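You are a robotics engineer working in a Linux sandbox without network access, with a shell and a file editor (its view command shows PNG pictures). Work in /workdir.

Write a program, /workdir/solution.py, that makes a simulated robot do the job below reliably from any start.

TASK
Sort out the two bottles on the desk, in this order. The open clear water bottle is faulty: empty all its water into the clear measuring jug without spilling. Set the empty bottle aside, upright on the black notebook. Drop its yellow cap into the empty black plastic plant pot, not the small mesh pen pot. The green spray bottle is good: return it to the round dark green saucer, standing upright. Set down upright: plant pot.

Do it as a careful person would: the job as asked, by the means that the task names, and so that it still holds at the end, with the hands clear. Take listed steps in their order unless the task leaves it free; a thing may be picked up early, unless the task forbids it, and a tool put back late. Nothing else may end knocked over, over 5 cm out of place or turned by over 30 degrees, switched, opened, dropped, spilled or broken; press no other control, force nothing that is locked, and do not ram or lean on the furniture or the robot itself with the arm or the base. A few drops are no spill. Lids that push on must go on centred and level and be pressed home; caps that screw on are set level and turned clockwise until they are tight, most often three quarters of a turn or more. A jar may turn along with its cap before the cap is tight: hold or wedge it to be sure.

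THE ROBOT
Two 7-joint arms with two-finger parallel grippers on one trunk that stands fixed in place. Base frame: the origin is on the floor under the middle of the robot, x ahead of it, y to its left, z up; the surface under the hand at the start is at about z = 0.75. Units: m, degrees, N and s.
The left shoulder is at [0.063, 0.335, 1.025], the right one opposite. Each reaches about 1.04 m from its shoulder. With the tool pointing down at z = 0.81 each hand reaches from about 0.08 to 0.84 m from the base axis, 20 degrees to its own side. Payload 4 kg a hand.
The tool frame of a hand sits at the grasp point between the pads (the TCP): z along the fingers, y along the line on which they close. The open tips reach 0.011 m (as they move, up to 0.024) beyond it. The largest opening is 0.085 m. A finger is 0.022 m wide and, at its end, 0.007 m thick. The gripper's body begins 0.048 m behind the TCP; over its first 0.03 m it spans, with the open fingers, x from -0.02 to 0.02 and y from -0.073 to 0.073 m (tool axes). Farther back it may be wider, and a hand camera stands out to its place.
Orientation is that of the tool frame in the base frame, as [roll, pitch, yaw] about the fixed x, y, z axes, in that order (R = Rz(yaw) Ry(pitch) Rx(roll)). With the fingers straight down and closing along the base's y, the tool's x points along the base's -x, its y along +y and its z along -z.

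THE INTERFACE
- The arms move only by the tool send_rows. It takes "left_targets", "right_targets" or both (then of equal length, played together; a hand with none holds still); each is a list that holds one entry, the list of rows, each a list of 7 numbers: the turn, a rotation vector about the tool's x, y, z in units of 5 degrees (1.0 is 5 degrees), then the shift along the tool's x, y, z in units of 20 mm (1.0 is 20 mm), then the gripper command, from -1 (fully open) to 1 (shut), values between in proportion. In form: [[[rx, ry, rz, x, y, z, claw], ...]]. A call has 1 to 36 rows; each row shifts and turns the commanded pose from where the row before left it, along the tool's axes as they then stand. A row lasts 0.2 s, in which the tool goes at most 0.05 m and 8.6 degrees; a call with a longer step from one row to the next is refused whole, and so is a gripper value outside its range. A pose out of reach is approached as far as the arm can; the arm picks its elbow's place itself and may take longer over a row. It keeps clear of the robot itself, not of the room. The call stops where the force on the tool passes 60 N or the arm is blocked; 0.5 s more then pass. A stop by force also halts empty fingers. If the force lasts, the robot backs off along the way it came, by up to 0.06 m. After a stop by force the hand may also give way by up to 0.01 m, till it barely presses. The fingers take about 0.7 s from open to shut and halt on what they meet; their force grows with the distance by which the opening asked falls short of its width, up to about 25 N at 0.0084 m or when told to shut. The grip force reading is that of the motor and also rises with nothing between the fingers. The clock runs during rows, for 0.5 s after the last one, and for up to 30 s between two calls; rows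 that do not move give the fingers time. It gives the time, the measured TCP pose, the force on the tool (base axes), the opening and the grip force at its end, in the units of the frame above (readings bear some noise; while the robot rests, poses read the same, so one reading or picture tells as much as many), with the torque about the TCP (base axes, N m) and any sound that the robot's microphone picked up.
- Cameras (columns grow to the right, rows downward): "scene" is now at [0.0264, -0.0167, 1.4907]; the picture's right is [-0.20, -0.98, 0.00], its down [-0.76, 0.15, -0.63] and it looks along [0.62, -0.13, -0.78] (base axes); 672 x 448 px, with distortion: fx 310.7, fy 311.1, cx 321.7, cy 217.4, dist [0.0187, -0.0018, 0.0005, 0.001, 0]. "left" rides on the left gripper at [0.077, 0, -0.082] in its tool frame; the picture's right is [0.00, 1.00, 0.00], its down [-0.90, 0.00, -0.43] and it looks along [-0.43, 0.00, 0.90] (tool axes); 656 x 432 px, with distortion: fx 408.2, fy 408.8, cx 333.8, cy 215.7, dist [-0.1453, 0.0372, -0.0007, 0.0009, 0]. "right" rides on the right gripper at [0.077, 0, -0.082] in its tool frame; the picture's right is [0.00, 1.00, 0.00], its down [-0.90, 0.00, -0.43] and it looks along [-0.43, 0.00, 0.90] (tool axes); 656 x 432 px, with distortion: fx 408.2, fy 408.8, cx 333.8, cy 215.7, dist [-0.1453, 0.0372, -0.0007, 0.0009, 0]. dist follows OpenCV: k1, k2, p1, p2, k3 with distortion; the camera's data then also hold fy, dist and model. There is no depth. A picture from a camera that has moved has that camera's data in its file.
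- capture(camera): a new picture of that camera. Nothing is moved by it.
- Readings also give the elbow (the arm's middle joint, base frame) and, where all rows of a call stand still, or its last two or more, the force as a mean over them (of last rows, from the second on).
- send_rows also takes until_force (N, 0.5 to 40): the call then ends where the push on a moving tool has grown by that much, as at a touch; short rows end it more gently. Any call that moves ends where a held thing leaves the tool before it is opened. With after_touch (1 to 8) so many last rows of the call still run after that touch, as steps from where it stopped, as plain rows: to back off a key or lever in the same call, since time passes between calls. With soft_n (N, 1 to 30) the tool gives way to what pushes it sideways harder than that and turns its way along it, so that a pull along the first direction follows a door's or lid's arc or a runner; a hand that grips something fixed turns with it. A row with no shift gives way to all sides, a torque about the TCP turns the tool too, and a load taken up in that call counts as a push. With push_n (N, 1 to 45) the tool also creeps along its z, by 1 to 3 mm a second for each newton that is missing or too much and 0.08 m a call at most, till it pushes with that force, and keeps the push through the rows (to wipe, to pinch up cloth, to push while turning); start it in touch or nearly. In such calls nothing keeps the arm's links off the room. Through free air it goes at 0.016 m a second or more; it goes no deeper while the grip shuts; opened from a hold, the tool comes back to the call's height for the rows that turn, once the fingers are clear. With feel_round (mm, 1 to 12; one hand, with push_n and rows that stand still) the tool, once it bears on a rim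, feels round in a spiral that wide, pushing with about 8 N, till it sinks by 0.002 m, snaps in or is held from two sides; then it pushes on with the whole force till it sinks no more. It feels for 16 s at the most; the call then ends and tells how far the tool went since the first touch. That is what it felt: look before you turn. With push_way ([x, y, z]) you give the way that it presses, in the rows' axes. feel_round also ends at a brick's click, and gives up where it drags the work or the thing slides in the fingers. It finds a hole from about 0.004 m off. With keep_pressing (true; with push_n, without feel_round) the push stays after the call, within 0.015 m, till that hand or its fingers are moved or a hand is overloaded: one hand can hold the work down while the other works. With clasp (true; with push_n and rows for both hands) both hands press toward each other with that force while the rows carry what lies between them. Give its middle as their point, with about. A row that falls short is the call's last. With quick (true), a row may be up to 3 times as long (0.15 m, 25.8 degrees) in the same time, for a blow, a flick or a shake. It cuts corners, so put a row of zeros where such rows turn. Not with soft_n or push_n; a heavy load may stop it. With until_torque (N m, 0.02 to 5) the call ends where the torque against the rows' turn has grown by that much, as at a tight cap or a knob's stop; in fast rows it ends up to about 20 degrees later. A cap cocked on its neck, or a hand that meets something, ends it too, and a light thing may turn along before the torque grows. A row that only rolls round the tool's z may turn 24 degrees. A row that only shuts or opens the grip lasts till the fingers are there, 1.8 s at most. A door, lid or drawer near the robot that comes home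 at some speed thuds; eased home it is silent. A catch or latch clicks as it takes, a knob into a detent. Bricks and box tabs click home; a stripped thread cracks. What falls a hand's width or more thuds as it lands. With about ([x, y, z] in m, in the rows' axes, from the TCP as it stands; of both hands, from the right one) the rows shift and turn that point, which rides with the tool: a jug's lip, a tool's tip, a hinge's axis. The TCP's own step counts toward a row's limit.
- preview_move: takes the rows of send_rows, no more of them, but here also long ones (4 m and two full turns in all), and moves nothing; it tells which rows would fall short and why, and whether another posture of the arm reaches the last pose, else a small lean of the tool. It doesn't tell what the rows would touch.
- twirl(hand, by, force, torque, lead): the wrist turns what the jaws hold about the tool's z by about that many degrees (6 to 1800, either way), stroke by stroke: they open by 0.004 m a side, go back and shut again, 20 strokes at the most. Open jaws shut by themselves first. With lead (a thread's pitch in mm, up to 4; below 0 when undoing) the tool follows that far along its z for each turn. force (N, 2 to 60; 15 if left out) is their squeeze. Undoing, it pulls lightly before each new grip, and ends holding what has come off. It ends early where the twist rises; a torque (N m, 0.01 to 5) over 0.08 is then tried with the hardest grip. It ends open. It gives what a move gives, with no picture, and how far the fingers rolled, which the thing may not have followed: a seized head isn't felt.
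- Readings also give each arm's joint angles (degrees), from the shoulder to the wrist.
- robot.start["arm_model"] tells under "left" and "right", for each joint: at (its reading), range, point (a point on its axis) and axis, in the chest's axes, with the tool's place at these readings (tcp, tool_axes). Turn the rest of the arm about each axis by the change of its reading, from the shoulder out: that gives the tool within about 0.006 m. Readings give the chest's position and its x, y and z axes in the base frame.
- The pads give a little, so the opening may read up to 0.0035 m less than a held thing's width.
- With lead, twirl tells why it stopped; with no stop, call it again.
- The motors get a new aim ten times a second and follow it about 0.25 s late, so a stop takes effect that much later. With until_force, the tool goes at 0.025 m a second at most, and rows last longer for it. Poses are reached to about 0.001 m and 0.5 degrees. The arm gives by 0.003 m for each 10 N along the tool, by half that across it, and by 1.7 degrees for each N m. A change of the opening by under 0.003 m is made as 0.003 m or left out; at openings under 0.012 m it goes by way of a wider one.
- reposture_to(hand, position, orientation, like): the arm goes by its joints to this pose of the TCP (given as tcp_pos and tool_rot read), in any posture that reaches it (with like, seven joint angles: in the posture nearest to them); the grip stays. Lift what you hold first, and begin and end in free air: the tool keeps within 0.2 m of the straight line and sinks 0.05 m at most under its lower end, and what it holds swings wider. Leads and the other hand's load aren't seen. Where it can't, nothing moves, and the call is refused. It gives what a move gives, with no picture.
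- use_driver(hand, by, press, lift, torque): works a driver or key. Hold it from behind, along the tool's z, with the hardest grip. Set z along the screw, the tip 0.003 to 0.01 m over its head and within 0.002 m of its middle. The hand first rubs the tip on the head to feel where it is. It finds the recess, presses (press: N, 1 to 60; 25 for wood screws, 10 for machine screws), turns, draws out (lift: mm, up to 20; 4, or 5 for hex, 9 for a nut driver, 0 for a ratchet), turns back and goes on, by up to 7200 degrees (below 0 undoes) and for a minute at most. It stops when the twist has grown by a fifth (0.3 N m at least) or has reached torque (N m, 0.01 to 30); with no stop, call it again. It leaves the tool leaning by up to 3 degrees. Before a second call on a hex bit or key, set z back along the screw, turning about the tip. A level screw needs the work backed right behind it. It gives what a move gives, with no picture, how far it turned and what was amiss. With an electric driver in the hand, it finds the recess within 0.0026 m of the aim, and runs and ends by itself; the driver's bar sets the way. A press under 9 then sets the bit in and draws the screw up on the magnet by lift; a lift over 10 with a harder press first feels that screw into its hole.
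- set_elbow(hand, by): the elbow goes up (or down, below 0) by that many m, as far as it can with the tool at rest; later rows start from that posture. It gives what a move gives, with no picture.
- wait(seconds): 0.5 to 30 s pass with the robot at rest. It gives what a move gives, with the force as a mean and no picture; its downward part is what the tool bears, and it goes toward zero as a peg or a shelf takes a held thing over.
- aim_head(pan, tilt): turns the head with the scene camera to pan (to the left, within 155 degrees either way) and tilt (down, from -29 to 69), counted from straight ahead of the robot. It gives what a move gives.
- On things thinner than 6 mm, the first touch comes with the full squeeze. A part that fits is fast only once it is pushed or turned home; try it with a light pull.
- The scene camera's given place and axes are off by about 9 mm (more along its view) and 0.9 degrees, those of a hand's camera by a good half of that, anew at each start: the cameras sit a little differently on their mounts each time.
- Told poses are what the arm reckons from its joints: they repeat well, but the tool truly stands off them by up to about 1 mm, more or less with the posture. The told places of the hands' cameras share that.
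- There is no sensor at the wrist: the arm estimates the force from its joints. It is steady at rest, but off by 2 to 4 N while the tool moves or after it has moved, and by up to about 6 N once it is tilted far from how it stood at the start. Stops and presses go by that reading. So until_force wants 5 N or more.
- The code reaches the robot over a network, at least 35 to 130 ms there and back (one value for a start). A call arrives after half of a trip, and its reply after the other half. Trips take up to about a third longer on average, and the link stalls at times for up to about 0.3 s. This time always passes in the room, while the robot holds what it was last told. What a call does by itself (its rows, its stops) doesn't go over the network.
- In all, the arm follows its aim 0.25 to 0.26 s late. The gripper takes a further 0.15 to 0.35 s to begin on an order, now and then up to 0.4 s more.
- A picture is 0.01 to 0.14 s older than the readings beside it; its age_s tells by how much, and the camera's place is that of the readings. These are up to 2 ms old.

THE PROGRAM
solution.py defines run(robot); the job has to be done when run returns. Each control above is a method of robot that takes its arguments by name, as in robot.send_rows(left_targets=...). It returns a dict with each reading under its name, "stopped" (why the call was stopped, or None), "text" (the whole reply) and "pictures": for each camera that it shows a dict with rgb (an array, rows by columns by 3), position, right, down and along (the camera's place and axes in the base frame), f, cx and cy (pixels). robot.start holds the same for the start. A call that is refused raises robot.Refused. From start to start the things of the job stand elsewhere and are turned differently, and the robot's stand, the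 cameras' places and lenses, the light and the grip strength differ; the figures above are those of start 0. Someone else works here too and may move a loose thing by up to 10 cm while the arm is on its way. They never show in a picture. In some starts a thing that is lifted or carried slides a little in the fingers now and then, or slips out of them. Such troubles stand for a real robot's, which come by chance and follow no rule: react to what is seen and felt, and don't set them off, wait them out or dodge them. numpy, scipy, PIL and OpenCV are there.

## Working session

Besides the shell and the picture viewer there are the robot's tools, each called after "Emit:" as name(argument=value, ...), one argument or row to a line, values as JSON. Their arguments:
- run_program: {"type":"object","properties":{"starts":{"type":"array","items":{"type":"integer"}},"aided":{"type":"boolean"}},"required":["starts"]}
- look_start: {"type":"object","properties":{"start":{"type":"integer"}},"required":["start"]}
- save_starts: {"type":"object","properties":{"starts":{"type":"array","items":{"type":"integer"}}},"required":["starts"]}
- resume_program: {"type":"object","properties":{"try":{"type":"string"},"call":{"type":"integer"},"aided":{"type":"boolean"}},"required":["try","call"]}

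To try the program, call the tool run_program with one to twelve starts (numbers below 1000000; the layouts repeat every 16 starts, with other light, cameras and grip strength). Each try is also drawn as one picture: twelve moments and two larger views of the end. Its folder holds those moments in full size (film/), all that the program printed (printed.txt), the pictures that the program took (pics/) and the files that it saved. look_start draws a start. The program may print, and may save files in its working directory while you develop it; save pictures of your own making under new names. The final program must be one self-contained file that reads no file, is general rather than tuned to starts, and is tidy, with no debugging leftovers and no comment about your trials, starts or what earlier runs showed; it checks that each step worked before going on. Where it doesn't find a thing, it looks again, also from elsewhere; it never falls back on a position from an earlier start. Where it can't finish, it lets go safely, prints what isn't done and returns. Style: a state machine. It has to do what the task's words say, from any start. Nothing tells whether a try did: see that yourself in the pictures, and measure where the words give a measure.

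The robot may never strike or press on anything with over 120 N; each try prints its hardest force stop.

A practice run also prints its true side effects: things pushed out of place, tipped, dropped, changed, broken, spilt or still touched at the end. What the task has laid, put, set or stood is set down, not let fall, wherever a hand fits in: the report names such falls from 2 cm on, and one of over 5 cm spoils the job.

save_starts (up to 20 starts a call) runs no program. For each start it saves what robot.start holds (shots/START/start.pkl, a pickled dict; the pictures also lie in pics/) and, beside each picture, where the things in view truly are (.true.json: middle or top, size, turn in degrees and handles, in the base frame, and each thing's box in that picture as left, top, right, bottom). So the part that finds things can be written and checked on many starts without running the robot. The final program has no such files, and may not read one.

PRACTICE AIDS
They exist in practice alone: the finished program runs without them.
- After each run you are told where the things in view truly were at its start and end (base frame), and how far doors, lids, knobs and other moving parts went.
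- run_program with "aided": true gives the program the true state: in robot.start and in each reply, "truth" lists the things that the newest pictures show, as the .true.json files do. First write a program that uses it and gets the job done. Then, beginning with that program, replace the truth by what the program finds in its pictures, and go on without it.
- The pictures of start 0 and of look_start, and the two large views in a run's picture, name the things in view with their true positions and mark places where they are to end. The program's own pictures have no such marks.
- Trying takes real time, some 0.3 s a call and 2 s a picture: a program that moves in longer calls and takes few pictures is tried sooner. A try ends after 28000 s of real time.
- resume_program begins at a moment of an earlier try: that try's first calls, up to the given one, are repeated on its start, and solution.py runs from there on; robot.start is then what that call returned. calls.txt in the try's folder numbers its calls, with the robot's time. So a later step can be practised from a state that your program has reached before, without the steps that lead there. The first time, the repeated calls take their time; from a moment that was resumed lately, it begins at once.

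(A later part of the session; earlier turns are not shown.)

```bash
cd /workdir; cat src/30_rig.py src/50_ways.py
```

```text
# ---------------------------------------------------------------- the robot's controls

class Rig:
    """The robot with its latest readings, moved by poses instead of rows."""

    def __init__(self, robot):
        self.robot = robot
        self.readings = robot.start
        chest = np.array(robot.start["chest position"])
        self.arms = {side: ArmModel(robot.start["arm_model"][side], chest) for side in OTHER}
        self.claws = {"left": -1.0, "right": -1.0}

    def call(self, control, **arguments):
        try:
            self.readings = getattr(self.robot, control)(**arguments)
        except self.robot.Refused as refusal:
            raise Setback(f"{control} was refused: {refusal}") from None
        return self.readings["stopped"]

    def pose(self, side):
        axes = Rotation.from_euler("xyz", self.readings[f"{side}_tool_rot"], degrees=True).as_matrix()
        return np.array(self.readings[f"{side}_tcp_pos"]), axes

    def joints(self, side):
        return np.radians(self.readings[f"{side}_joint angles"])

    def gap(self, side):
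        return self.readings[f"{side}_finger_gap"]

    def balls(self, side):
        """The whole arm as it stands, as balls."""
        points = self.arms[side].forward(self.joints(side)[None])[2]
        pedestal = [(*points[0, 1] - drop * UP, 0.055) for drop in (0, 0.1, 0.2)]
        return np.vstack([placed(hand_balls(self.gap(side)), *self.pose(side)),
                          ArmModel.link_balls(points)[0], pedestal])

    def send(self, side, poses, **options):
        """Plays closely spaced poses, one to a row; tells why the arm stopped, if it did."""
        for first in range(0, len(poses), 36):
            rows, (at, frame) = [], self.pose(side)
            for position, axes in poses[first:first + 36]:
                twist = Rotation.from_matrix(frame.T @ axes).as_rotvec(degrees=True)
                rows.append([*(twist / 5).tolist(), *(frame.T @ (position - at) / 0.02).tolist(), self.claws[side]])
                at, frame = position, axes
            stopped = self.call("send_rows", **{f"{side}_targets": [rows]}, **options)
            if stopped:
                return stopped
            if np.linalg.norm(self.pose(side)[0] - at) > 0.01 or np.abs(self.pose(side)[1] - frame).max() > 0.06:
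                raise Setback(f"the {side} hand fell short of its pose")
        return None

    def spaced(self, side, keys, step, turn_step):
        keys = [self.pose(side), *keys]
        return [pose for leg in zip(keys, keys[1:]) for pose in between(*leg, step, turn_step)]

    def move(self, side, keys, step=0.03, turn_step=6.0, **options):
        """Moves straight from key pose to key pose; step and turn_step set the pace."""
        stopped = self.send(side, self.spaced(side, keys, step, turn_step), **options)
        if stopped:
            raise Setback(f"the {side} hand was stopped: {stopped}")

    def swing(self, side, goal, reach=50):
        """Takes the joints straight to a posture, in legs short enough to stay on that line."""
        start = self.joints(side)
        legs = int(np.ceil(np.abs(goal - start)[:6].max() / np.radians(reach) + 1e-6))
        for leg in range(1, legs + 1):
            q = start + (goal - start) * leg / legs
            position, axes = (part[0] for part in self.arms[side].forward(q[None])[:2])
            try:
                stopped = self.call("reposture_to", hand=side, position=position.tolist(), like=np.degrees(q).tolist(),
                                    orientation=Rotation.from_matrix(axes).as_euler("xyz", degrees=True).tolist())
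            except Setback:
                if reach < 15:
                    raise
                return self.swing(side, goal, reach / 2)
            if stopped:
                raise Setback(f"the {side} arm was stopped: {stopped}")

    def grip(self, side, gap):
        """Drives the fingers to that opening and tells the one that they reach."""
        self.claws[side] = float(np.clip(1 - 2 * gap / FULL_GAP, -1, 1))
        self.call("send_rows", **{f"{side}_targets": [[[0, 0, 0, 0, 0, 0, self.claws[side]]]]})
        return self.gap(side)

    def reach_in(self, side, keys):
        """Goes gently to a grip; a touch right at the end is the fingertips on the desk."""
        if self.send(side, self.spaced(side, keys, 0.005, 6), until_force=12):
            if np.linalg.norm(self.pose(side)[0] - keys[-1][0]) > 0.009:
                raise Setback(f"the {side} hand met something on its way in")
            self.move(side, [raised(self.pose(side), 0.003)])

    def lower_till_touch(self, side, pose):
        """Feels down toward a pose at which a touch is due; an early touch has to come twice."""
        last = np.inf
        while self.send(side, self.spaced(side, [raised(pose, -0.015)], 0.0015, 1), until_force=5):
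            above = self.pose(side)[0][2] - pose[0][2]
            if self.gap(side) < 0.004 or above < 0.005 or last - above < 0.003:
                break
            last = above

    def picture(self, camera):
        return self.robot.capture(camera=camera)["pictures"][camera]


# ---------------------------------------------------------------- ways to do the steps

POUR_TILTS = (0, 30, 50, 60, 70, 80, 90, 100, 110, 120, 130)
DRY_TILTS = 4                   # so many of them come before any water runs
HIGH_LEVEL = DESK + JUG_HEIGHT + 0.04      # a thing carried at this level passes over the jug
EASY_REACH = {"bottle": np.array([0.62, 0.25, HIGH_LEVEL]), "sprayer": np.array([0.62, -0.3, HIGH_LEVEL])}
HOVER = 0.035                   # a held thing waits this high over its place
SAG = 0.048                     # the spray bottle passes this high: it may sag, or drop clear of the fingers
NO_BALLS = np.zeros((0, 4))

SHAPES = {      # things that get carried, as balls in their own frames
    "bottle": np.array([(0, 0, z, r) for z, r in ((0.02, 0.036), (0.055, 0.034), (0.09, 0.034), (0.125, 0.033),
                                                  (0.16, 0.024), (0.185, 0.016), (0.203, 0.016))]),
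    "cap": np.array([(0, 0, 0.007, 0.016)]),
    "sprayer": np.array([(0, 0, 0.04, 0.042), (0, 0, 0.09, 0.038), (0, 0, 0.14, 0.025),
                         (0.015, 0, 0.2, 0.028), (-0.035, 0, 0.195, 0.032)]),
}
COLUMNS = {     # things that stay, as cylinders along their own x: place, radius, height
    "jug": [(0, JUG_RADIUS + 0.003, JUG_HEIGHT), (-0.056, 0.016, JUG_HEIGHT), (0.083, 0.022, 0.135)],
    "pot": [(0, POT_RADIUS + 0.002, POT_HEIGHT)],
    "mug": [(0, 0.075, 0.095)],
    "tambourine": [(0, 0.105, 0.048)],
}

FALLEN_GRIPS = {    # height on the thing, its half widths there, the fingers' opening, the hand's rolls and leans
    "bottle": [(0.09, (0.031, 0.031), FULL_GAP, (0, -20, 20), (28, 16)),
               (0.199, (0.015, 0.015), 0.056, (0, -20, 20), (30, 50, 10, -10))],
    "sprayer": [(0.078, (0.04, 0.025), FULL_GAP, (0, -12, 12), (28, 18, 9))],
}


def columns_of(name, thing):
    """A thing as upright cylinders: x, y, radius, top."""
    if name in SHAPES:
        return [(x, y, radius, z + radius) for x, y, z, radius in placed(SHAPES[name], thing.foot, thing.axes)]
    return [(*(thing.foot + place * thing.axes[:, 0])[:2], radius, thing.foot[2] + height)
            for place, radius, height in COLUMNS.get(name, ())]


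@dataclass
class Hold:
    """A thing in the fingers: its foot and axes in the tool frame, and the gap that it makes."""
    name: str
    foot: np.ndarray
    axes: np.ndarray
    gap: float
    opening: float              # of the fingers as they come and go
    doubted: bool = False       # a step has failed with this hold

    @classmethod
    def of(cls, name, thing, pose, gap, opening=FULL_GAP):
        position, axes = pose
        return cls(name, axes.T @ (thing.foot - position), axes.T @ thing.axes, gap, opening)

    def thing(self, pose):
        return Thing(pose[0] + pose[1] @ self.foot, pose[1] @ self.axes)

    def balls(self):
        return placed(SHAPES[self.name], self.foot, self.axes)

    def at_level(self, pose, foot_level):
        """The pose, raised or lowered till the thing's foot is at that level."""
        return raised(pose, foot_level - self.thing(pose).foot[2])

    def tool_pose(self, point, jaw_yaw, height=0.0, lean=np.eye(3)):
        """The tool pose that has the thing's axis, at that height above its foot, at the point.

        The thing is upright with the tool's y on the bearing jaw_yaw, and is then turned by lean.
        """
        upright = self.axes.T
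        axes = lean @ turn(UP, jaw_yaw - bearing(upright[:, 1])) @ upright
        return point - axes @ (self.foot + height * self.axes[:, 2]), axes


@dataclass
class Grasp(Way):
    """A way by a lookout and a poised pose to a grip. Labels that differ just in their first item share a hold."""
    hold: Hold = None


def sighting(target, axes, distance):
    """The pose with these axes from which the hand's camera has the target in its middle."""
    return target - axes @ (CAMERA_PLACE + distance * turn((0, 1, 0), -CAMERA_LEAN)[:, 2]), axes


def view_ways(target, yaws, pitches, distances, blockers):
    """Poses from which the hand's camera looks at the target and the desk round it, past the blockers."""
    ways, spots = [], at_height(target, DESK) + lathe((0, 0.07), (target[2] - DESK, 0.06), sides=8)
    for yaw, pitch, distance in product(yaws, pitches, distances):
        eye = target - distance * tool_axes(yaw, pitch)[:, 2]
        rays, offsets = spots - eye, blockers[:, None, :3] - eye
        shares = np.clip((offsets * rays).sum(axis=2) / (rays ** 2).sum(axis=1), 0, 1)
        aside = np.linalg.norm(offsets - shares[..., None] * rays, axis=2) - blockers[:, 3:]
        hidden = ramp(aside.min(axis=0), 0.03, 0).mean()
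        cost = (distance - distances[0]) + 0.002 * abs(pitch - pitches[0]) + 2 * hidden
        ways += [Way([sighting(target, tool_axes(yaw, pitch - CAMERA_LEAN, True), distance)], cost),
                 Way([sighting(target, tool_axes(yaw, pitch + CAMERA_LEAN), distance)], cost + 0.15)]
    return ways


def bottle_grasps(bottle):
    """Round the bottle's label from the side, the camera on top."""
    ways = []
    for yaw, (dip, height, short) in product(range(-115, 41, 5), ((25, 0.085, 0.006), (32, 0.092, 0.009))):
        grip = (bottle.at(height) - short * heading(yaw), tool_axes(yaw, dip, True))
        poses = [sighting(bottle.at(0.11), tool_axes(yaw, 38, True), 0.34), raised(backed(grip, 0.05), 0.085), grip]
        ways.append(Grasp(poses, 0.02 * (dip - 25), (yaw, dip), Hold.of("bottle", Thing(bottle.foot), grip, 0.0615)))
    return ways


def cap_grasps(cap):
    """Round the cap from above, the tips just off the surface; one on its edge is taken the same way."""
    if not cap.upright:
        cap = Thing(cap.at(CAP_HEIGHT / 2) - CAP_RADIUS * UP)
    ways = []
    for yaw, dip in product(range(-180, 180, 15), (90, 78, 102, 66, 114)):
        axes = tool_axes(yaw, dip, True)
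        grip = (cap.at(0.0025 + 0.011 * abs(axes[2, 0])) - fingertip(2 * CAP_RADIUS) * axes[:, 2], axes)
        ways.append(Grasp([sighting(cap.foot, axes, 0.37), backed(grip, 0.07), grip], 0.008 * abs(dip - 90), (yaw, dip),
                          Hold.of("cap", cap, grip, 0.0315, 0.06)))
    return ways


def sprayer_grasps(sprayer):
    """By the sides of the spray head, well behind the trigger; a head taken askew turns into the jaws."""
    ways = []
    for askew, end, dip, flipped in product((0, -12, 12, -24, 24, -35, 35), (0, 180), (90, 70, 50), (True, False)):
        seated = Thing(sprayer.foot, turn(UP, askew) @ sprayer.axes)
        axes = tool_axes(bearing(seated.axes[:, 0]) + end, dip, flipped)
        grip = (sprayer.at(0.206) + 0.002 * sprayer.axes[:, 0] - 0.003 * axes[:, 2], axes)
        ways.append(Grasp([sighting(sprayer.at(0.18), axes, 0.28), backed(grip, 0.06), grip],
                          0.015 * abs(askew) + 0.002 * (90 - dip), (askew, end, dip, flipped),
                          Hold.of("sprayer", seated, grip, 0.024)))
    return ways


def fallen_grasps(name, thing):
    """Across a bottle that lies on its side; the hand's lean becomes its dip once the bottle stands."""
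    ways = []
    for height, half_widths, opening, rolls, leans in FALLEN_GRIPS[name]:
        for roll, lean, flipped in product(rolls, leans, (True, False)):
            if flipped or lean <= 10:
                axes, looking = (turn(thing.axes[:, 2], roll) @ tool_axes(bearing(thing.axes[:, 2]), 90 + each, flipped)
                                 for each in (lean, -12 if flipped else 12))
                _, across, deep = np.linalg.norm(axes.T @ thing.axes[:, :2] * half_widths, axis=1)
                grip = (thing.at(height) - max(0.002, deep - 0.028 + 0.00025 * lean) * axes[:, 2], axes)
                ways.append(Grasp([sighting(thing.at(0.11), looking, 0.34), backed(grip, 0.08), grip],
                                  0.2 * (not flipped) + 0.006 * abs(roll) + 0.003 * abs(lean - leans[0]),
                                  (roll, height, lean, flipped), Hold.of(name, thing, grip, 2 * across, opening)))
    return ways


def lifts(hold, grip, foot_level):
    """Ways up from the grip; a fallen bottle is righted in the air, where the hand has room to turn."""
    thing = hold.thing(grip)
    if thing.upright:
        return [Way([hold.at_level(grip, foot_level)], label=0)]
    hinge, tilt = heading(bearing(thing.axes[:, 2]) - 90), angle_between(thing.axes[:, 2], UP)

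    def pose(twist, share):
        axes = turn(UP, twist * ramp(share, 0, 0.7)) @ turn(hinge, tilt * ramp(share, 0.4, 1)) @ grip[1]
        return hold.at_level((grip[0] + share * (EASY_REACH[hold.name] - grip[0]), axes), HIGH_LEVEL)

    return [Way([pose(twist, share) for share in np.linspace(0, 1, 7)], 0.001 * abs(twist), twist)
            for twist in range(-210, 211, 30)]


def pours(hold, jug, space):
    """Ways to tip the bottle over the jug, its lip as low as the hand allows."""
    ways = []
    for jaw_yaw, side in product(range(-210, 1, 15), (0, 180)):
        toward, poses = heading(jaw_yaw + side), []
        for tilt in POUR_TILTS:
            lip = jug.at(JUG_HEIGHT + 0.03) - np.interp(tilt, (0, 50), (0.12, 0.02)) * toward
            pose = hold.tool_pose(lip, jaw_yaw, BOTTLE_HEIGHT, turn(np.cross(UP, toward), tilt))
            poses.append(raised(pose, max(0.0, space.lift_needed(pose, space.wanted))))
        poses[0] = hold.at_level(poses[0], HIGH_LEVEL)
        fall = hold.thing(poses[POUR_TILTS.index(90)]).at(BOTTLE_HEIGHT)[2] - DESK - JUG_HEIGHT
        ways.append(Way(poses, 3 * fall, (jaw_yaw, side)))
    return ways


def set_downs(hold, spot, route=()):
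    """Ways to stand the held thing on a spot: along the route, hovering, down, and the hand drawn off and up."""
    ways = []
    for jaw_yaw in range(-180, 180, 15):
        poses = [hold.tool_pose(foot, jaw_yaw) for foot in (*route, spot + HOVER * UP, spot)]
        off = backed(poses[-1], 0.085)
        ways.append(Way([*poses, off, raised(off, max(0.03, DESK + 0.25 - off[0][2]))], label=jaw_yaw))
    return ways


def cap_drops(pot):
    """Ways to hold the cap over the pot, then just inside its mouth, and then to look in from above."""
    ways = []
    for yaw in range(-180, 180, 20):
        inside = (pot.at(POT_HEIGHT + 0.005), tool_axes(yaw, 90, True))
        ways.append(Way([raised(inside, 0.12), inside, raised(inside, 0.18)], label=yaw))
    return ways


def labelled(ways, label):
    return next(way for way in ways if way.label == label)


def stretch(ways, steps):
    """The ways, cut down to a slice of their poses."""
    return [replace(way, poses=way.poses[steps]) for way in ways]
```

```bash
cd /workdir; cat src/60_job.py
```

```text
# ---------------------------------------------------------------- the state machine

STEPS = {
    "pour": "empty the water bottle into the jug",
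    "bottle": "stand the water bottle on the notebook",
    "cap": "drop the cap into the plant pot",
    "sprayer": "stand the spray bottle on the saucer",
}
HANDS = {"bottle": "left", "cap": "left", "sprayer": "right"}
FLOORS = {"bottle": CLUTTER_TOP, "cap": DESK - 0.01, "sprayer": DESK + SAUCER_HEIGHT}     # for the hand that holds it
GOALS = {"bottle": ("notebook", NOTEBOOK_HEIGHT), "sprayer": ("saucer", SAUCER_FLOOR)}
LOOKOUTS = [np.array([x, y, DESK]) for y in (0.38, 0.0, -0.38, 0.68) for x in (0.55, 0.78)]
TRIES = 6           # setbacks that one state may have
LEG = 0.06          # a hand that comes down among the things looks about after each such stretch


class Job:
    """Each state is a method that does a step, checks it, and names the next state.

    survey -> take_bottle -> pour -> stand_bottle -> survey -> take_cap -> drop_cap
           -> survey -> take_sprayer -> stand_sprayer -> survey -> end
    A setback leads by recover to a new survey, and one too many to give_up.
    """

    def __init__(self, robot):
        self.rig = Rig(robot)
        self.eyes = Eyes(self.rig)
        self.things = self.eyes.things
        self.holds = {side: None for side in OTHER}
        self.taken_from = {}
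        self.rests = {}             # where each hand was last parked
        self.done = set()
        self.setbacks = Counter()
        self.attempts = Counter()   # at each kind of grasp

    def run(self):
        state = "survey"
        while state != "end":
            try:
                state = getattr(self, state)()
            except Setback as setback:
                print(f"{state}: {setback}")
                self.setbacks[state] += 1
                state = "recover" if self.setbacks[state] < TRIES else "give_up"
        for step, words in STEPS.items():
            if step not in self.done:
                print(f"Not done: {words}.")

    # ---- planning

    def space(self, side, hold=None, without=(), **settings):
        """What that arm has to mind with this hold, or with the one that it has."""
        hold, other_hold = hold or self.holds[side], self.holds[OTHER[side]]
        absent = [*without, *(each.name for each in (hold, other_hold) if each)]
        columns = [column for name, thing in self.things.items() if name not in absent
                   for column in columns_of(name, thing)]
        others = self.rig.balls(OTHER[side])
        if other_hold:
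            others = np.vstack([others, placed(other_hold.balls(), *self.rig.pose(OTHER[side]))])
        space = Space(np.reshape(columns, (-1, 4)), others, hand_balls(hold.gap if hold else FULL_GAP),
                      hold.balls() if hold else NO_BALLS, FLOORS[hold.name] if hold else CLUTTER_TOP)
        return replace(space, **settings)

    def search(self, side):
        return Search(self.rig.arms[side], self.rig.joints(side))

    def goal(self, name):
        support, height = GOALS[name]
        return self.things[support].at(height)

    def route(self, name, end):
        """The points by which a thing's foot gets above a spot.

        The heavy spray bottle stays close to the desk, and rises for what it has to cross.
        """
        if name != "sprayer":
            return [at_height(end, HIGH_LEVEL)]
        start, columns = self.things[name].foot, self.space(HANDS[name], without=(name,)).columns
        path = np.linspace(start[:2], end[:2], 20)[:, None]
        crossed = (np.linalg.norm(path - columns[:, :2], axis=2) - columns[:, 2]).min(axis=0) < 0.055
        low = columns[crossed, 3].max(initial=DESK) + SAG
        high = max(low, DESK + SAUCER_HEIGHT + SAG)
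        rim = end + (start - end) / max(1.0, apart(start, end) / (SAUCER_RADIUS + 0.05))
        return [at_height(rim, low), at_height(rim, high), at_height(end, high)]

    def grasps(self, name):
        thing = self.things[name]
        if name == "cap":
            return [replace(way, cost=way.cost + self.eyes.clutter(way)) for way in cap_grasps(thing)]
        if not thing.upright:
            return fallen_grasps(name, thing)
        return bottle_grasps(thing) if name == "bottle" else sprayer_grasps(thing)

    def lift_level(self, name):
        return self.route(name, self.goal(name))[0][2] if name in GOALS else HIGH_LEVEL

    def plan_take(self, name):
        """The grasp from which the rest of the step goes best; a kind that was tried twice gives way to others."""
        side = HANDS[name]
        grasps = [replace(way, cost=way.cost + 0.3 * (self.attempts[name, way.label[1:]] // 2))
                  for way in self.grasps(name)]
        floor = CLUTTER_TOP if self.things[name].upright and name != "cap" else DESK - 0.03
        search = self.search(side).swing(stretch(grasps, np.s_[:1]), self.space(side, floor=DESK + 0.18), seeds=36)
        plans = []
        for branch in search.split(lambda way: way.label[1:]):
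            kind = [way for way in grasps if way.label[1:] == branch.first[0].label[1:]]
            hold = kind[0].hold
            space = self.space(side, hold, floor=floor, load=NO_BALLS)
            ways = [replace(lift, label=(way.label, lift.label)) for way in kind
                    for lift in lifts(hold, way.poses[-1], self.lift_level(name))]
            with suppress(Setback):
                branch.glide(stretch(kind, np.s_[1:]), replace(space, hand=hand_balls(hold.opening)), Way.same)
                branch.glide(ways, space, lambda grasp, lift: grasp.label == lift.label[0])
                plans.append(self.plan_use(branch, hold))
                if branch.ease[0] > 0.8:
                    break
        if not plans:
            raise Setback(f"there is no way to take the {name} and go on")
        return max(plans, key=lambda plan: plan.merit)

    def plan_use(self, search, hold):
        """Carries a search on through all that is still to be done with the held thing."""
        if hold.name == "cap":
            return search.glide(cap_drops(self.things["pot"]), self.space("left", hold, without=("pot",)))
        if hold.name == "bottle" and "pour" not in self.done:
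            self.plan_pour(search, hold)
        return self.plan_stand(search, hold, self.goal(hold.name))

    def plan_pour(self, search, hold, label=None):
        space = self.space("left", hold, floor=PIANO_TOP)
        ways = [way for way in pours(hold, self.things["jug"], space) if label in (None, way.label)]
        return search.glide(ways, space).glide(stretch(ways, np.s_[-3::-2]), space, Way.same)

    def plan_stand(self, search, hold, spot):
        side = HANDS[hold.name]
        ways, space = set_downs(hold, spot, self.route(hold.name, spot)), self.space(side, hold)
        search.glide(stretch(ways, np.s_[:-2]), space)
        space = replace(space, hand=hand_balls(hold.opening), load=NO_BALLS)
        return search.glide(stretch(ways, np.s_[-2:]), space, Way.same)

    # ---- looking

    def viewpoint(self, side, target, yaws=range(-180, 180, 30), pitches=(55, 40, 70), distances=(0.45, 0.55)):
        """A posture in which a free hand's camera looks at the target."""
        space = self.space(side, floor=DESK + 0.24)
        ways = view_ways(target, yaws, pitches, distances, space.others)
        return self.search(side).swing(ways, space, seeds=12).first[1]

    def jug_viewpoint(self):
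        return self.viewpoint("right", self.things["jug"].at(JUG_HEIGHT), pitches=(50, 40, 62), distances=(0.5, 0.58))

    def peek(self, side, posture):
        """A view from that posture; the arm comes back afterward."""
        back = self.rig.joints(side)
        self.rig.swing(side, posture)
        view = self.eyes.view(side)
        self.rig.swing(side, back)
        return view

    def park(self, side):
        """Takes a free hand out of the head's view, to where it overlooks its half of the desk."""
        if side not in self.rests or np.linalg.norm(self.rig.pose(side)[0] - self.rests[side]) > 0.02:
            sign = 1 if side == "left" else -1
            self.rig.swing(side, self.viewpoint(side, np.array([0.62, 0.26 * sign, DESK + 0.03]),
                                                [-sign * yaw for yaw in (55, 70, 85)], (52, 62), (0.58,)))
            self.rests[side] = self.rig.pose(side)[0]

    def seek(self, name, views):
        """Takes closer looks for a thing: where it seems to be, and all over the desk."""
        views, tried = list(views), []
        hint = self.things.get(name) or self.things.get("pot") or Thing(LOOKOUTS[0])
        for lookout in sorted(LOOKOUTS, key=lambda spot: apart(spot, hint.foot)):
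            if self.eyes.find(name, views):
                return
            for spot in (self.eyes.hunch, lookout):
                side = "left" if spot[1] >= 0 else "right"
                side = OTHER[side] if self.holds[side] else side
                if all(apart(spot, old) > 0.08 for old in tried):
                    tried.append(spot)
                    with suppress(Setback):
                        views.append(self.peek(side, self.viewpoint(side, spot, pitches=(60, 72))))
                    if self.eyes.find(name, views):
                        return
        raise Setback(f"the {name} is not to be found")

    def peer_into_pot(self):
        posture = self.viewpoint("left", self.things["pot"].foot, pitches=(84, 78), distances=(0.42, 0.5))
        return self.eyes.cap_in_pot(self.peek("left", posture))

    def confirm(self, name, views, tolerance):
        """Brings a thing's place up to date, and makes sure that it is about where it was."""
        last = self.things[name]
        thing = self.eyes.find(name, views, MOVED)
        if thing is None:
            raise Setback(f"the {name} is no longer seen")
        turned = name == "sprayer" and last.upright and angle_between(thing.axes[:, 0], last.axes[:, 0]) > 20
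        tipped = name != "cap" and angle_between(thing.axes[:, 2], last.axes[:, 2]) > 20
        if turned or tipped or apart(thing.foot, last.foot) > tolerance:
            raise Setback(f"the {name} has moved")
        if name == "jug":       # its clear handle shows best in the survey's views
            thing.axes = last.axes

    def look_about(self, side, views):
        """Makes sure that the tall things near a hand still stand where they stood."""
        load = self.holds[side] and self.held(side).name
        for name, thing in self.things.items():
            near = name in TAKEN_RADII and name != load and apart(thing.foot, self.rig.pose(side)[0]) < 0.26
            if near and thing.upright and self.eyes.has_moved(name, views):
                raise Setback(f"the {name} has moved")

    def watch(self, side, name, posture):
        """Has the free hand check where a thing is and how the load sits in the other hand; gives its view."""
        views = [self.peek(OTHER[side], posture), self.eyes.view(side), self.eyes.view("scene")]
        self.holds[side] = self.eyes.as_held(self.held(side), self.rig.pose(side), views)
        self.confirm(name, views[::2], 0.03)
        return views[0]

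    def stands_on_goal(self, name):
        thing = self.things[name]
        return thing.upright and apart(thing.foot, self.goal(name)) < 0.05

    # ---- handling

    def feels(self, side):
        """Whether the fingers still feel the held thing, whose last place is noted."""
        hold = self.holds[side]
        self.things[hold.name] = hold.thing(self.rig.pose(side))
        least = CAP_HEIGHT if hold.name == "cap" else hold.gap
        return least - 0.007 < self.rig.gap(side) < hold.gap + 0.007

    def held(self, side):
        if not self.feels(side):
            raise Setback(f"the {self.holds[side].name} is not held properly")
        return self.holds[side]

    def descend(self, side, pose):
        """Comes down among the things in short legs, looking about after each."""
        for stop in between(self.rig.pose(side), pose, LEG, 90):
            self.rig.move(side, [stop], step=0.015, turn_step=4)
            self.look_about(side, self.eyes.all_views())

    def take(self, name):
        rig, side = self.rig, HANDS[name]
        plan = self.plan_take(name)
        (grasp, lookout), _, (lift, _) = plan.story[0][:3]
        self.attempts[name, grasp.label[1:]] += 1
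        rig.swing(side, lookout)
        self.confirm(name, [self.eyes.view(side)], 0.03)
        grasp = labelled(self.grasps(name), grasp.label)
        if grasp.hold.opening < FULL_GAP:
            rig.grip(side, grasp.hold.opening)
        self.descend(side, grasp.poses[1])
        self.confirm(name, [self.eyes.view(side)], 0.015)
        grasp = labelled(self.grasps(name), grasp.label)
        rig.reach_in(side, grasp.poses[1:])
        rig.grip(side, 0)
        self.taken_from[name] = self.things[name].foot
        self.holds[side] = grasp.hold
        lift = labelled(lifts(grasp.hold, grasp.poses[-1], self.lift_level(name)), lift.label[1])
        self.held(side)
        rig.move(side, lift.poses, step=0.015, turn_step=4)
        self.held(side)

    def release(self, side, poses):
        """Lets go, draws the hand off along the poses, and opens it wide."""
        opening = self.held(side).opening
        self.rig.grip(side, opening)
        self.holds[side] = None
        self.rig.move(side, poses, step=0.015)
        if opening < FULL_GAP:
            self.rig.grip(side, FULL_GAP)

    def tip_out(self, poses):
        """Tips the bottle along the poses, lets it drain, and rights it again whatever happens."""
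        rig = self.rig
        try:
            rig.move("left", poses[:DRY_TILTS], step=0.02, turn_step=5)
            self.look_about("left", [self.peek("right", self.jug_viewpoint()), self.eyes.view("scene")])
            rig.move("left", poses[DRY_TILTS:-2], step=0.01, turn_step=1.2)
            rig.move("left", poses[-2:], step=0.01, turn_step=2)
            rig.call("wait", seconds=3)
            self.held("left")
        finally:
            tilt = angle_between(self.holds["left"].thing(rig.pose("left")).axes[:, 2], UP)
            passed = [pose for pose, each in zip(poses, POUR_TILTS) if each < max(tilt - 3, 1)]
            rig.move("left", passed[::-1], step=0.02)

    def carry(self, side, spot):
        """Brings the held thing to hover over a spot, and tells the way's label."""
        way, _ = self.plan_stand(self.search(side), self.held(side), spot).first
        self.rig.move(side, way.poses[:-2], step=0.015, turn_step=4)
        self.descend(side, way.poses[-2])
        return way.label

    def set_down(self, side, spot, label):
        hover, down, *off = labelled(set_downs(self.held(side), spot), label).poses
        self.rig.move(side, [hover], step=0.01, turn_step=3)
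        self.rig.lower_till_touch(side, down)
        self.release(side, off)

    def stand(self, name):
        side = HANDS[name]
        label = self.carry(side, self.goal(name))
        self.watch(side, GOALS[name][0], self.viewpoint(OTHER[side], self.goal(name) + 0.11 * UP))
        self.set_down(side, self.goal(name), label)
        self.done.add(name)
        return "survey"

    def put_back(self, side):
        """Stands the held thing where it was taken from, or else right below the hand."""
        rig, hold = self.rig, self.held(side)
        for spot in (self.taken_from[hold.name], self.things[hold.name].foot):
            spot = at_height(spot, self.eyes.support(spot[None])[0])
            with suppress(Setback):
                self.set_down(side, spot, self.carry(side, spot))
                return
        rig.lower_till_touch(side, self.held(side).at_level(rig.pose(side), DESK))
        self.release(side, [backed(rig.pose(side), 0.085)])

    def clear_hand(self, side):
        """Draws an empty hand back and up from among the things, and opens it."""
        rig = self.rig
        if 0.004 < rig.gap(side) < FULL_GAP - 0.02:
            rig.grip(side, rig.gap(side) + 0.02)
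        if rig.pose(side)[0][2] < DESK + 0.3:
            off = backed(rig.pose(side), 0.07)
            with suppress(Setback):
                rig.move(side, [off, raised(off, max(0.0, DESK + 0.3 - off[0][2]))], step=0.015)
        rig.grip(side, FULL_GAP)

    # ---- states

    def survey(self):
        """Looks over the desk, checks what has been done, and picks the next step."""
        for side in ("right", "left"):
            if not self.holds[side]:
                self.park(side)
        self.rig.call("aim_head", pan=0, tilt=50)
        views = self.eyes.all_views()
        held = [hold.name for hold in self.holds.values() if hold]
        seen = [name for name in LOOKS if name in held or name == "cap" and name in self.done
                or self.eyes.find(name, views)]

        def need(*names):
            for name in names:
                if name not in seen:
                    self.seek(name, views)
                    seen.append(name)

        for name in self.done & GOALS.keys():
            need(GOALS[name][0], name)
            if not self.stands_on_goal(name):
                self.done.remove(name)
                raise Setback(f"the {name} does not stand on the {GOALS[name][0]}")
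        if "bottle" not in self.done:
            need("pot", "sprayer", "notebook", "bottle", *(() if "pour" in self.done else ("jug",)))
            return "take_bottle" if "bottle" not in held else "stand_bottle" if "pour" in self.done else "pour"
        if "cap" not in self.done:
            need("pot")
            if "cap" not in seen and self.peer_into_pot():
                self.done.add("cap")
                return "survey"
            need("cap")
            return "drop_cap" if "cap" in held else "take_cap"
        if "sprayer" not in self.done:
            need("saucer", "sprayer")
            return "stand_sprayer" if "sprayer" in held else "take_sprayer"
        return "end"

    def take_bottle(self):
        self.take("bottle")
        return "stand_bottle" if "pour" in self.done else "pour"

    def pour(self):
        """A bottle that gives no water when tipped out a second time is empty."""
        way, _ = self.plan_use(self.search("left"), self.held("left")).first
        self.rig.move("left", way.poses[:1], step=0.02, turn_step=5)
        posture = self.jug_viewpoint()
        for _ in range(2):
            before = self.watch("left", "jug", posture)
            self.tip_out(self.plan_pour(self.search("left"), self.holds["left"], way.label).first[0].poses)
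            if self.eyes.water_came(before, self.peek("right", posture)):
                break
            print("pour: no water is seen to have come into the jug")
        self.done.add("pour")
        return "stand_bottle"

    def stand_bottle(self):
        return self.stand("bottle")

    def take_cap(self):
        self.take("cap")
        return "drop_cap"

    def drop_cap(self):
        rig = self.rig
        way, _ = self.plan_use(self.search("left"), self.held("left")).first
        rig.move("left", way.poses[:1], step=0.02)
        self.confirm("pot", [self.eyes.view("left")], 0.04)
        way = labelled(cap_drops(self.things["pot"]), way.label)
        rig.move("left", way.poses[:1], step=0.015)
        self.descend("left", way.poses[1])
        self.release("left", way.poses[2:])
        del self.things["cap"]
        if not self.eyes.cap_in_pot(self.eyes.view("left")):
            raise Setback("the cap is not seen in the pot")
        self.done.add("cap")
        return "survey"

    def take_sprayer(self):
        self.take("sprayer")
        return "stand_sprayer"

    def stand_sprayer(self):
        return self.stand("sprayer")

    def recover(self):
        """Notes what has been lost and frees the hands; a hold that fails a second time is given up."""
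        for side, hold in self.holds.items():
            if hold and not self.feels(side):
                self.holds[side] = None
            elif hold and hold.doubted:
                self.put_back(side)
            elif hold:
                hold.doubted = True
            if not self.holds[side]:
                self.clear_hand(side)
        return "survey"

    def give_up(self):
        """Sets down what is held and takes the hands away."""
        for side in OTHER:
            with suppress(Setback):
                if self.holds[side]:
                    self.put_back(side)
            self.holds[side] = None
            with suppress(Setback):
                self.clear_hand(side)
                self.park(side)
        return "end"


def run(robot):
    Job(robot).run()
```

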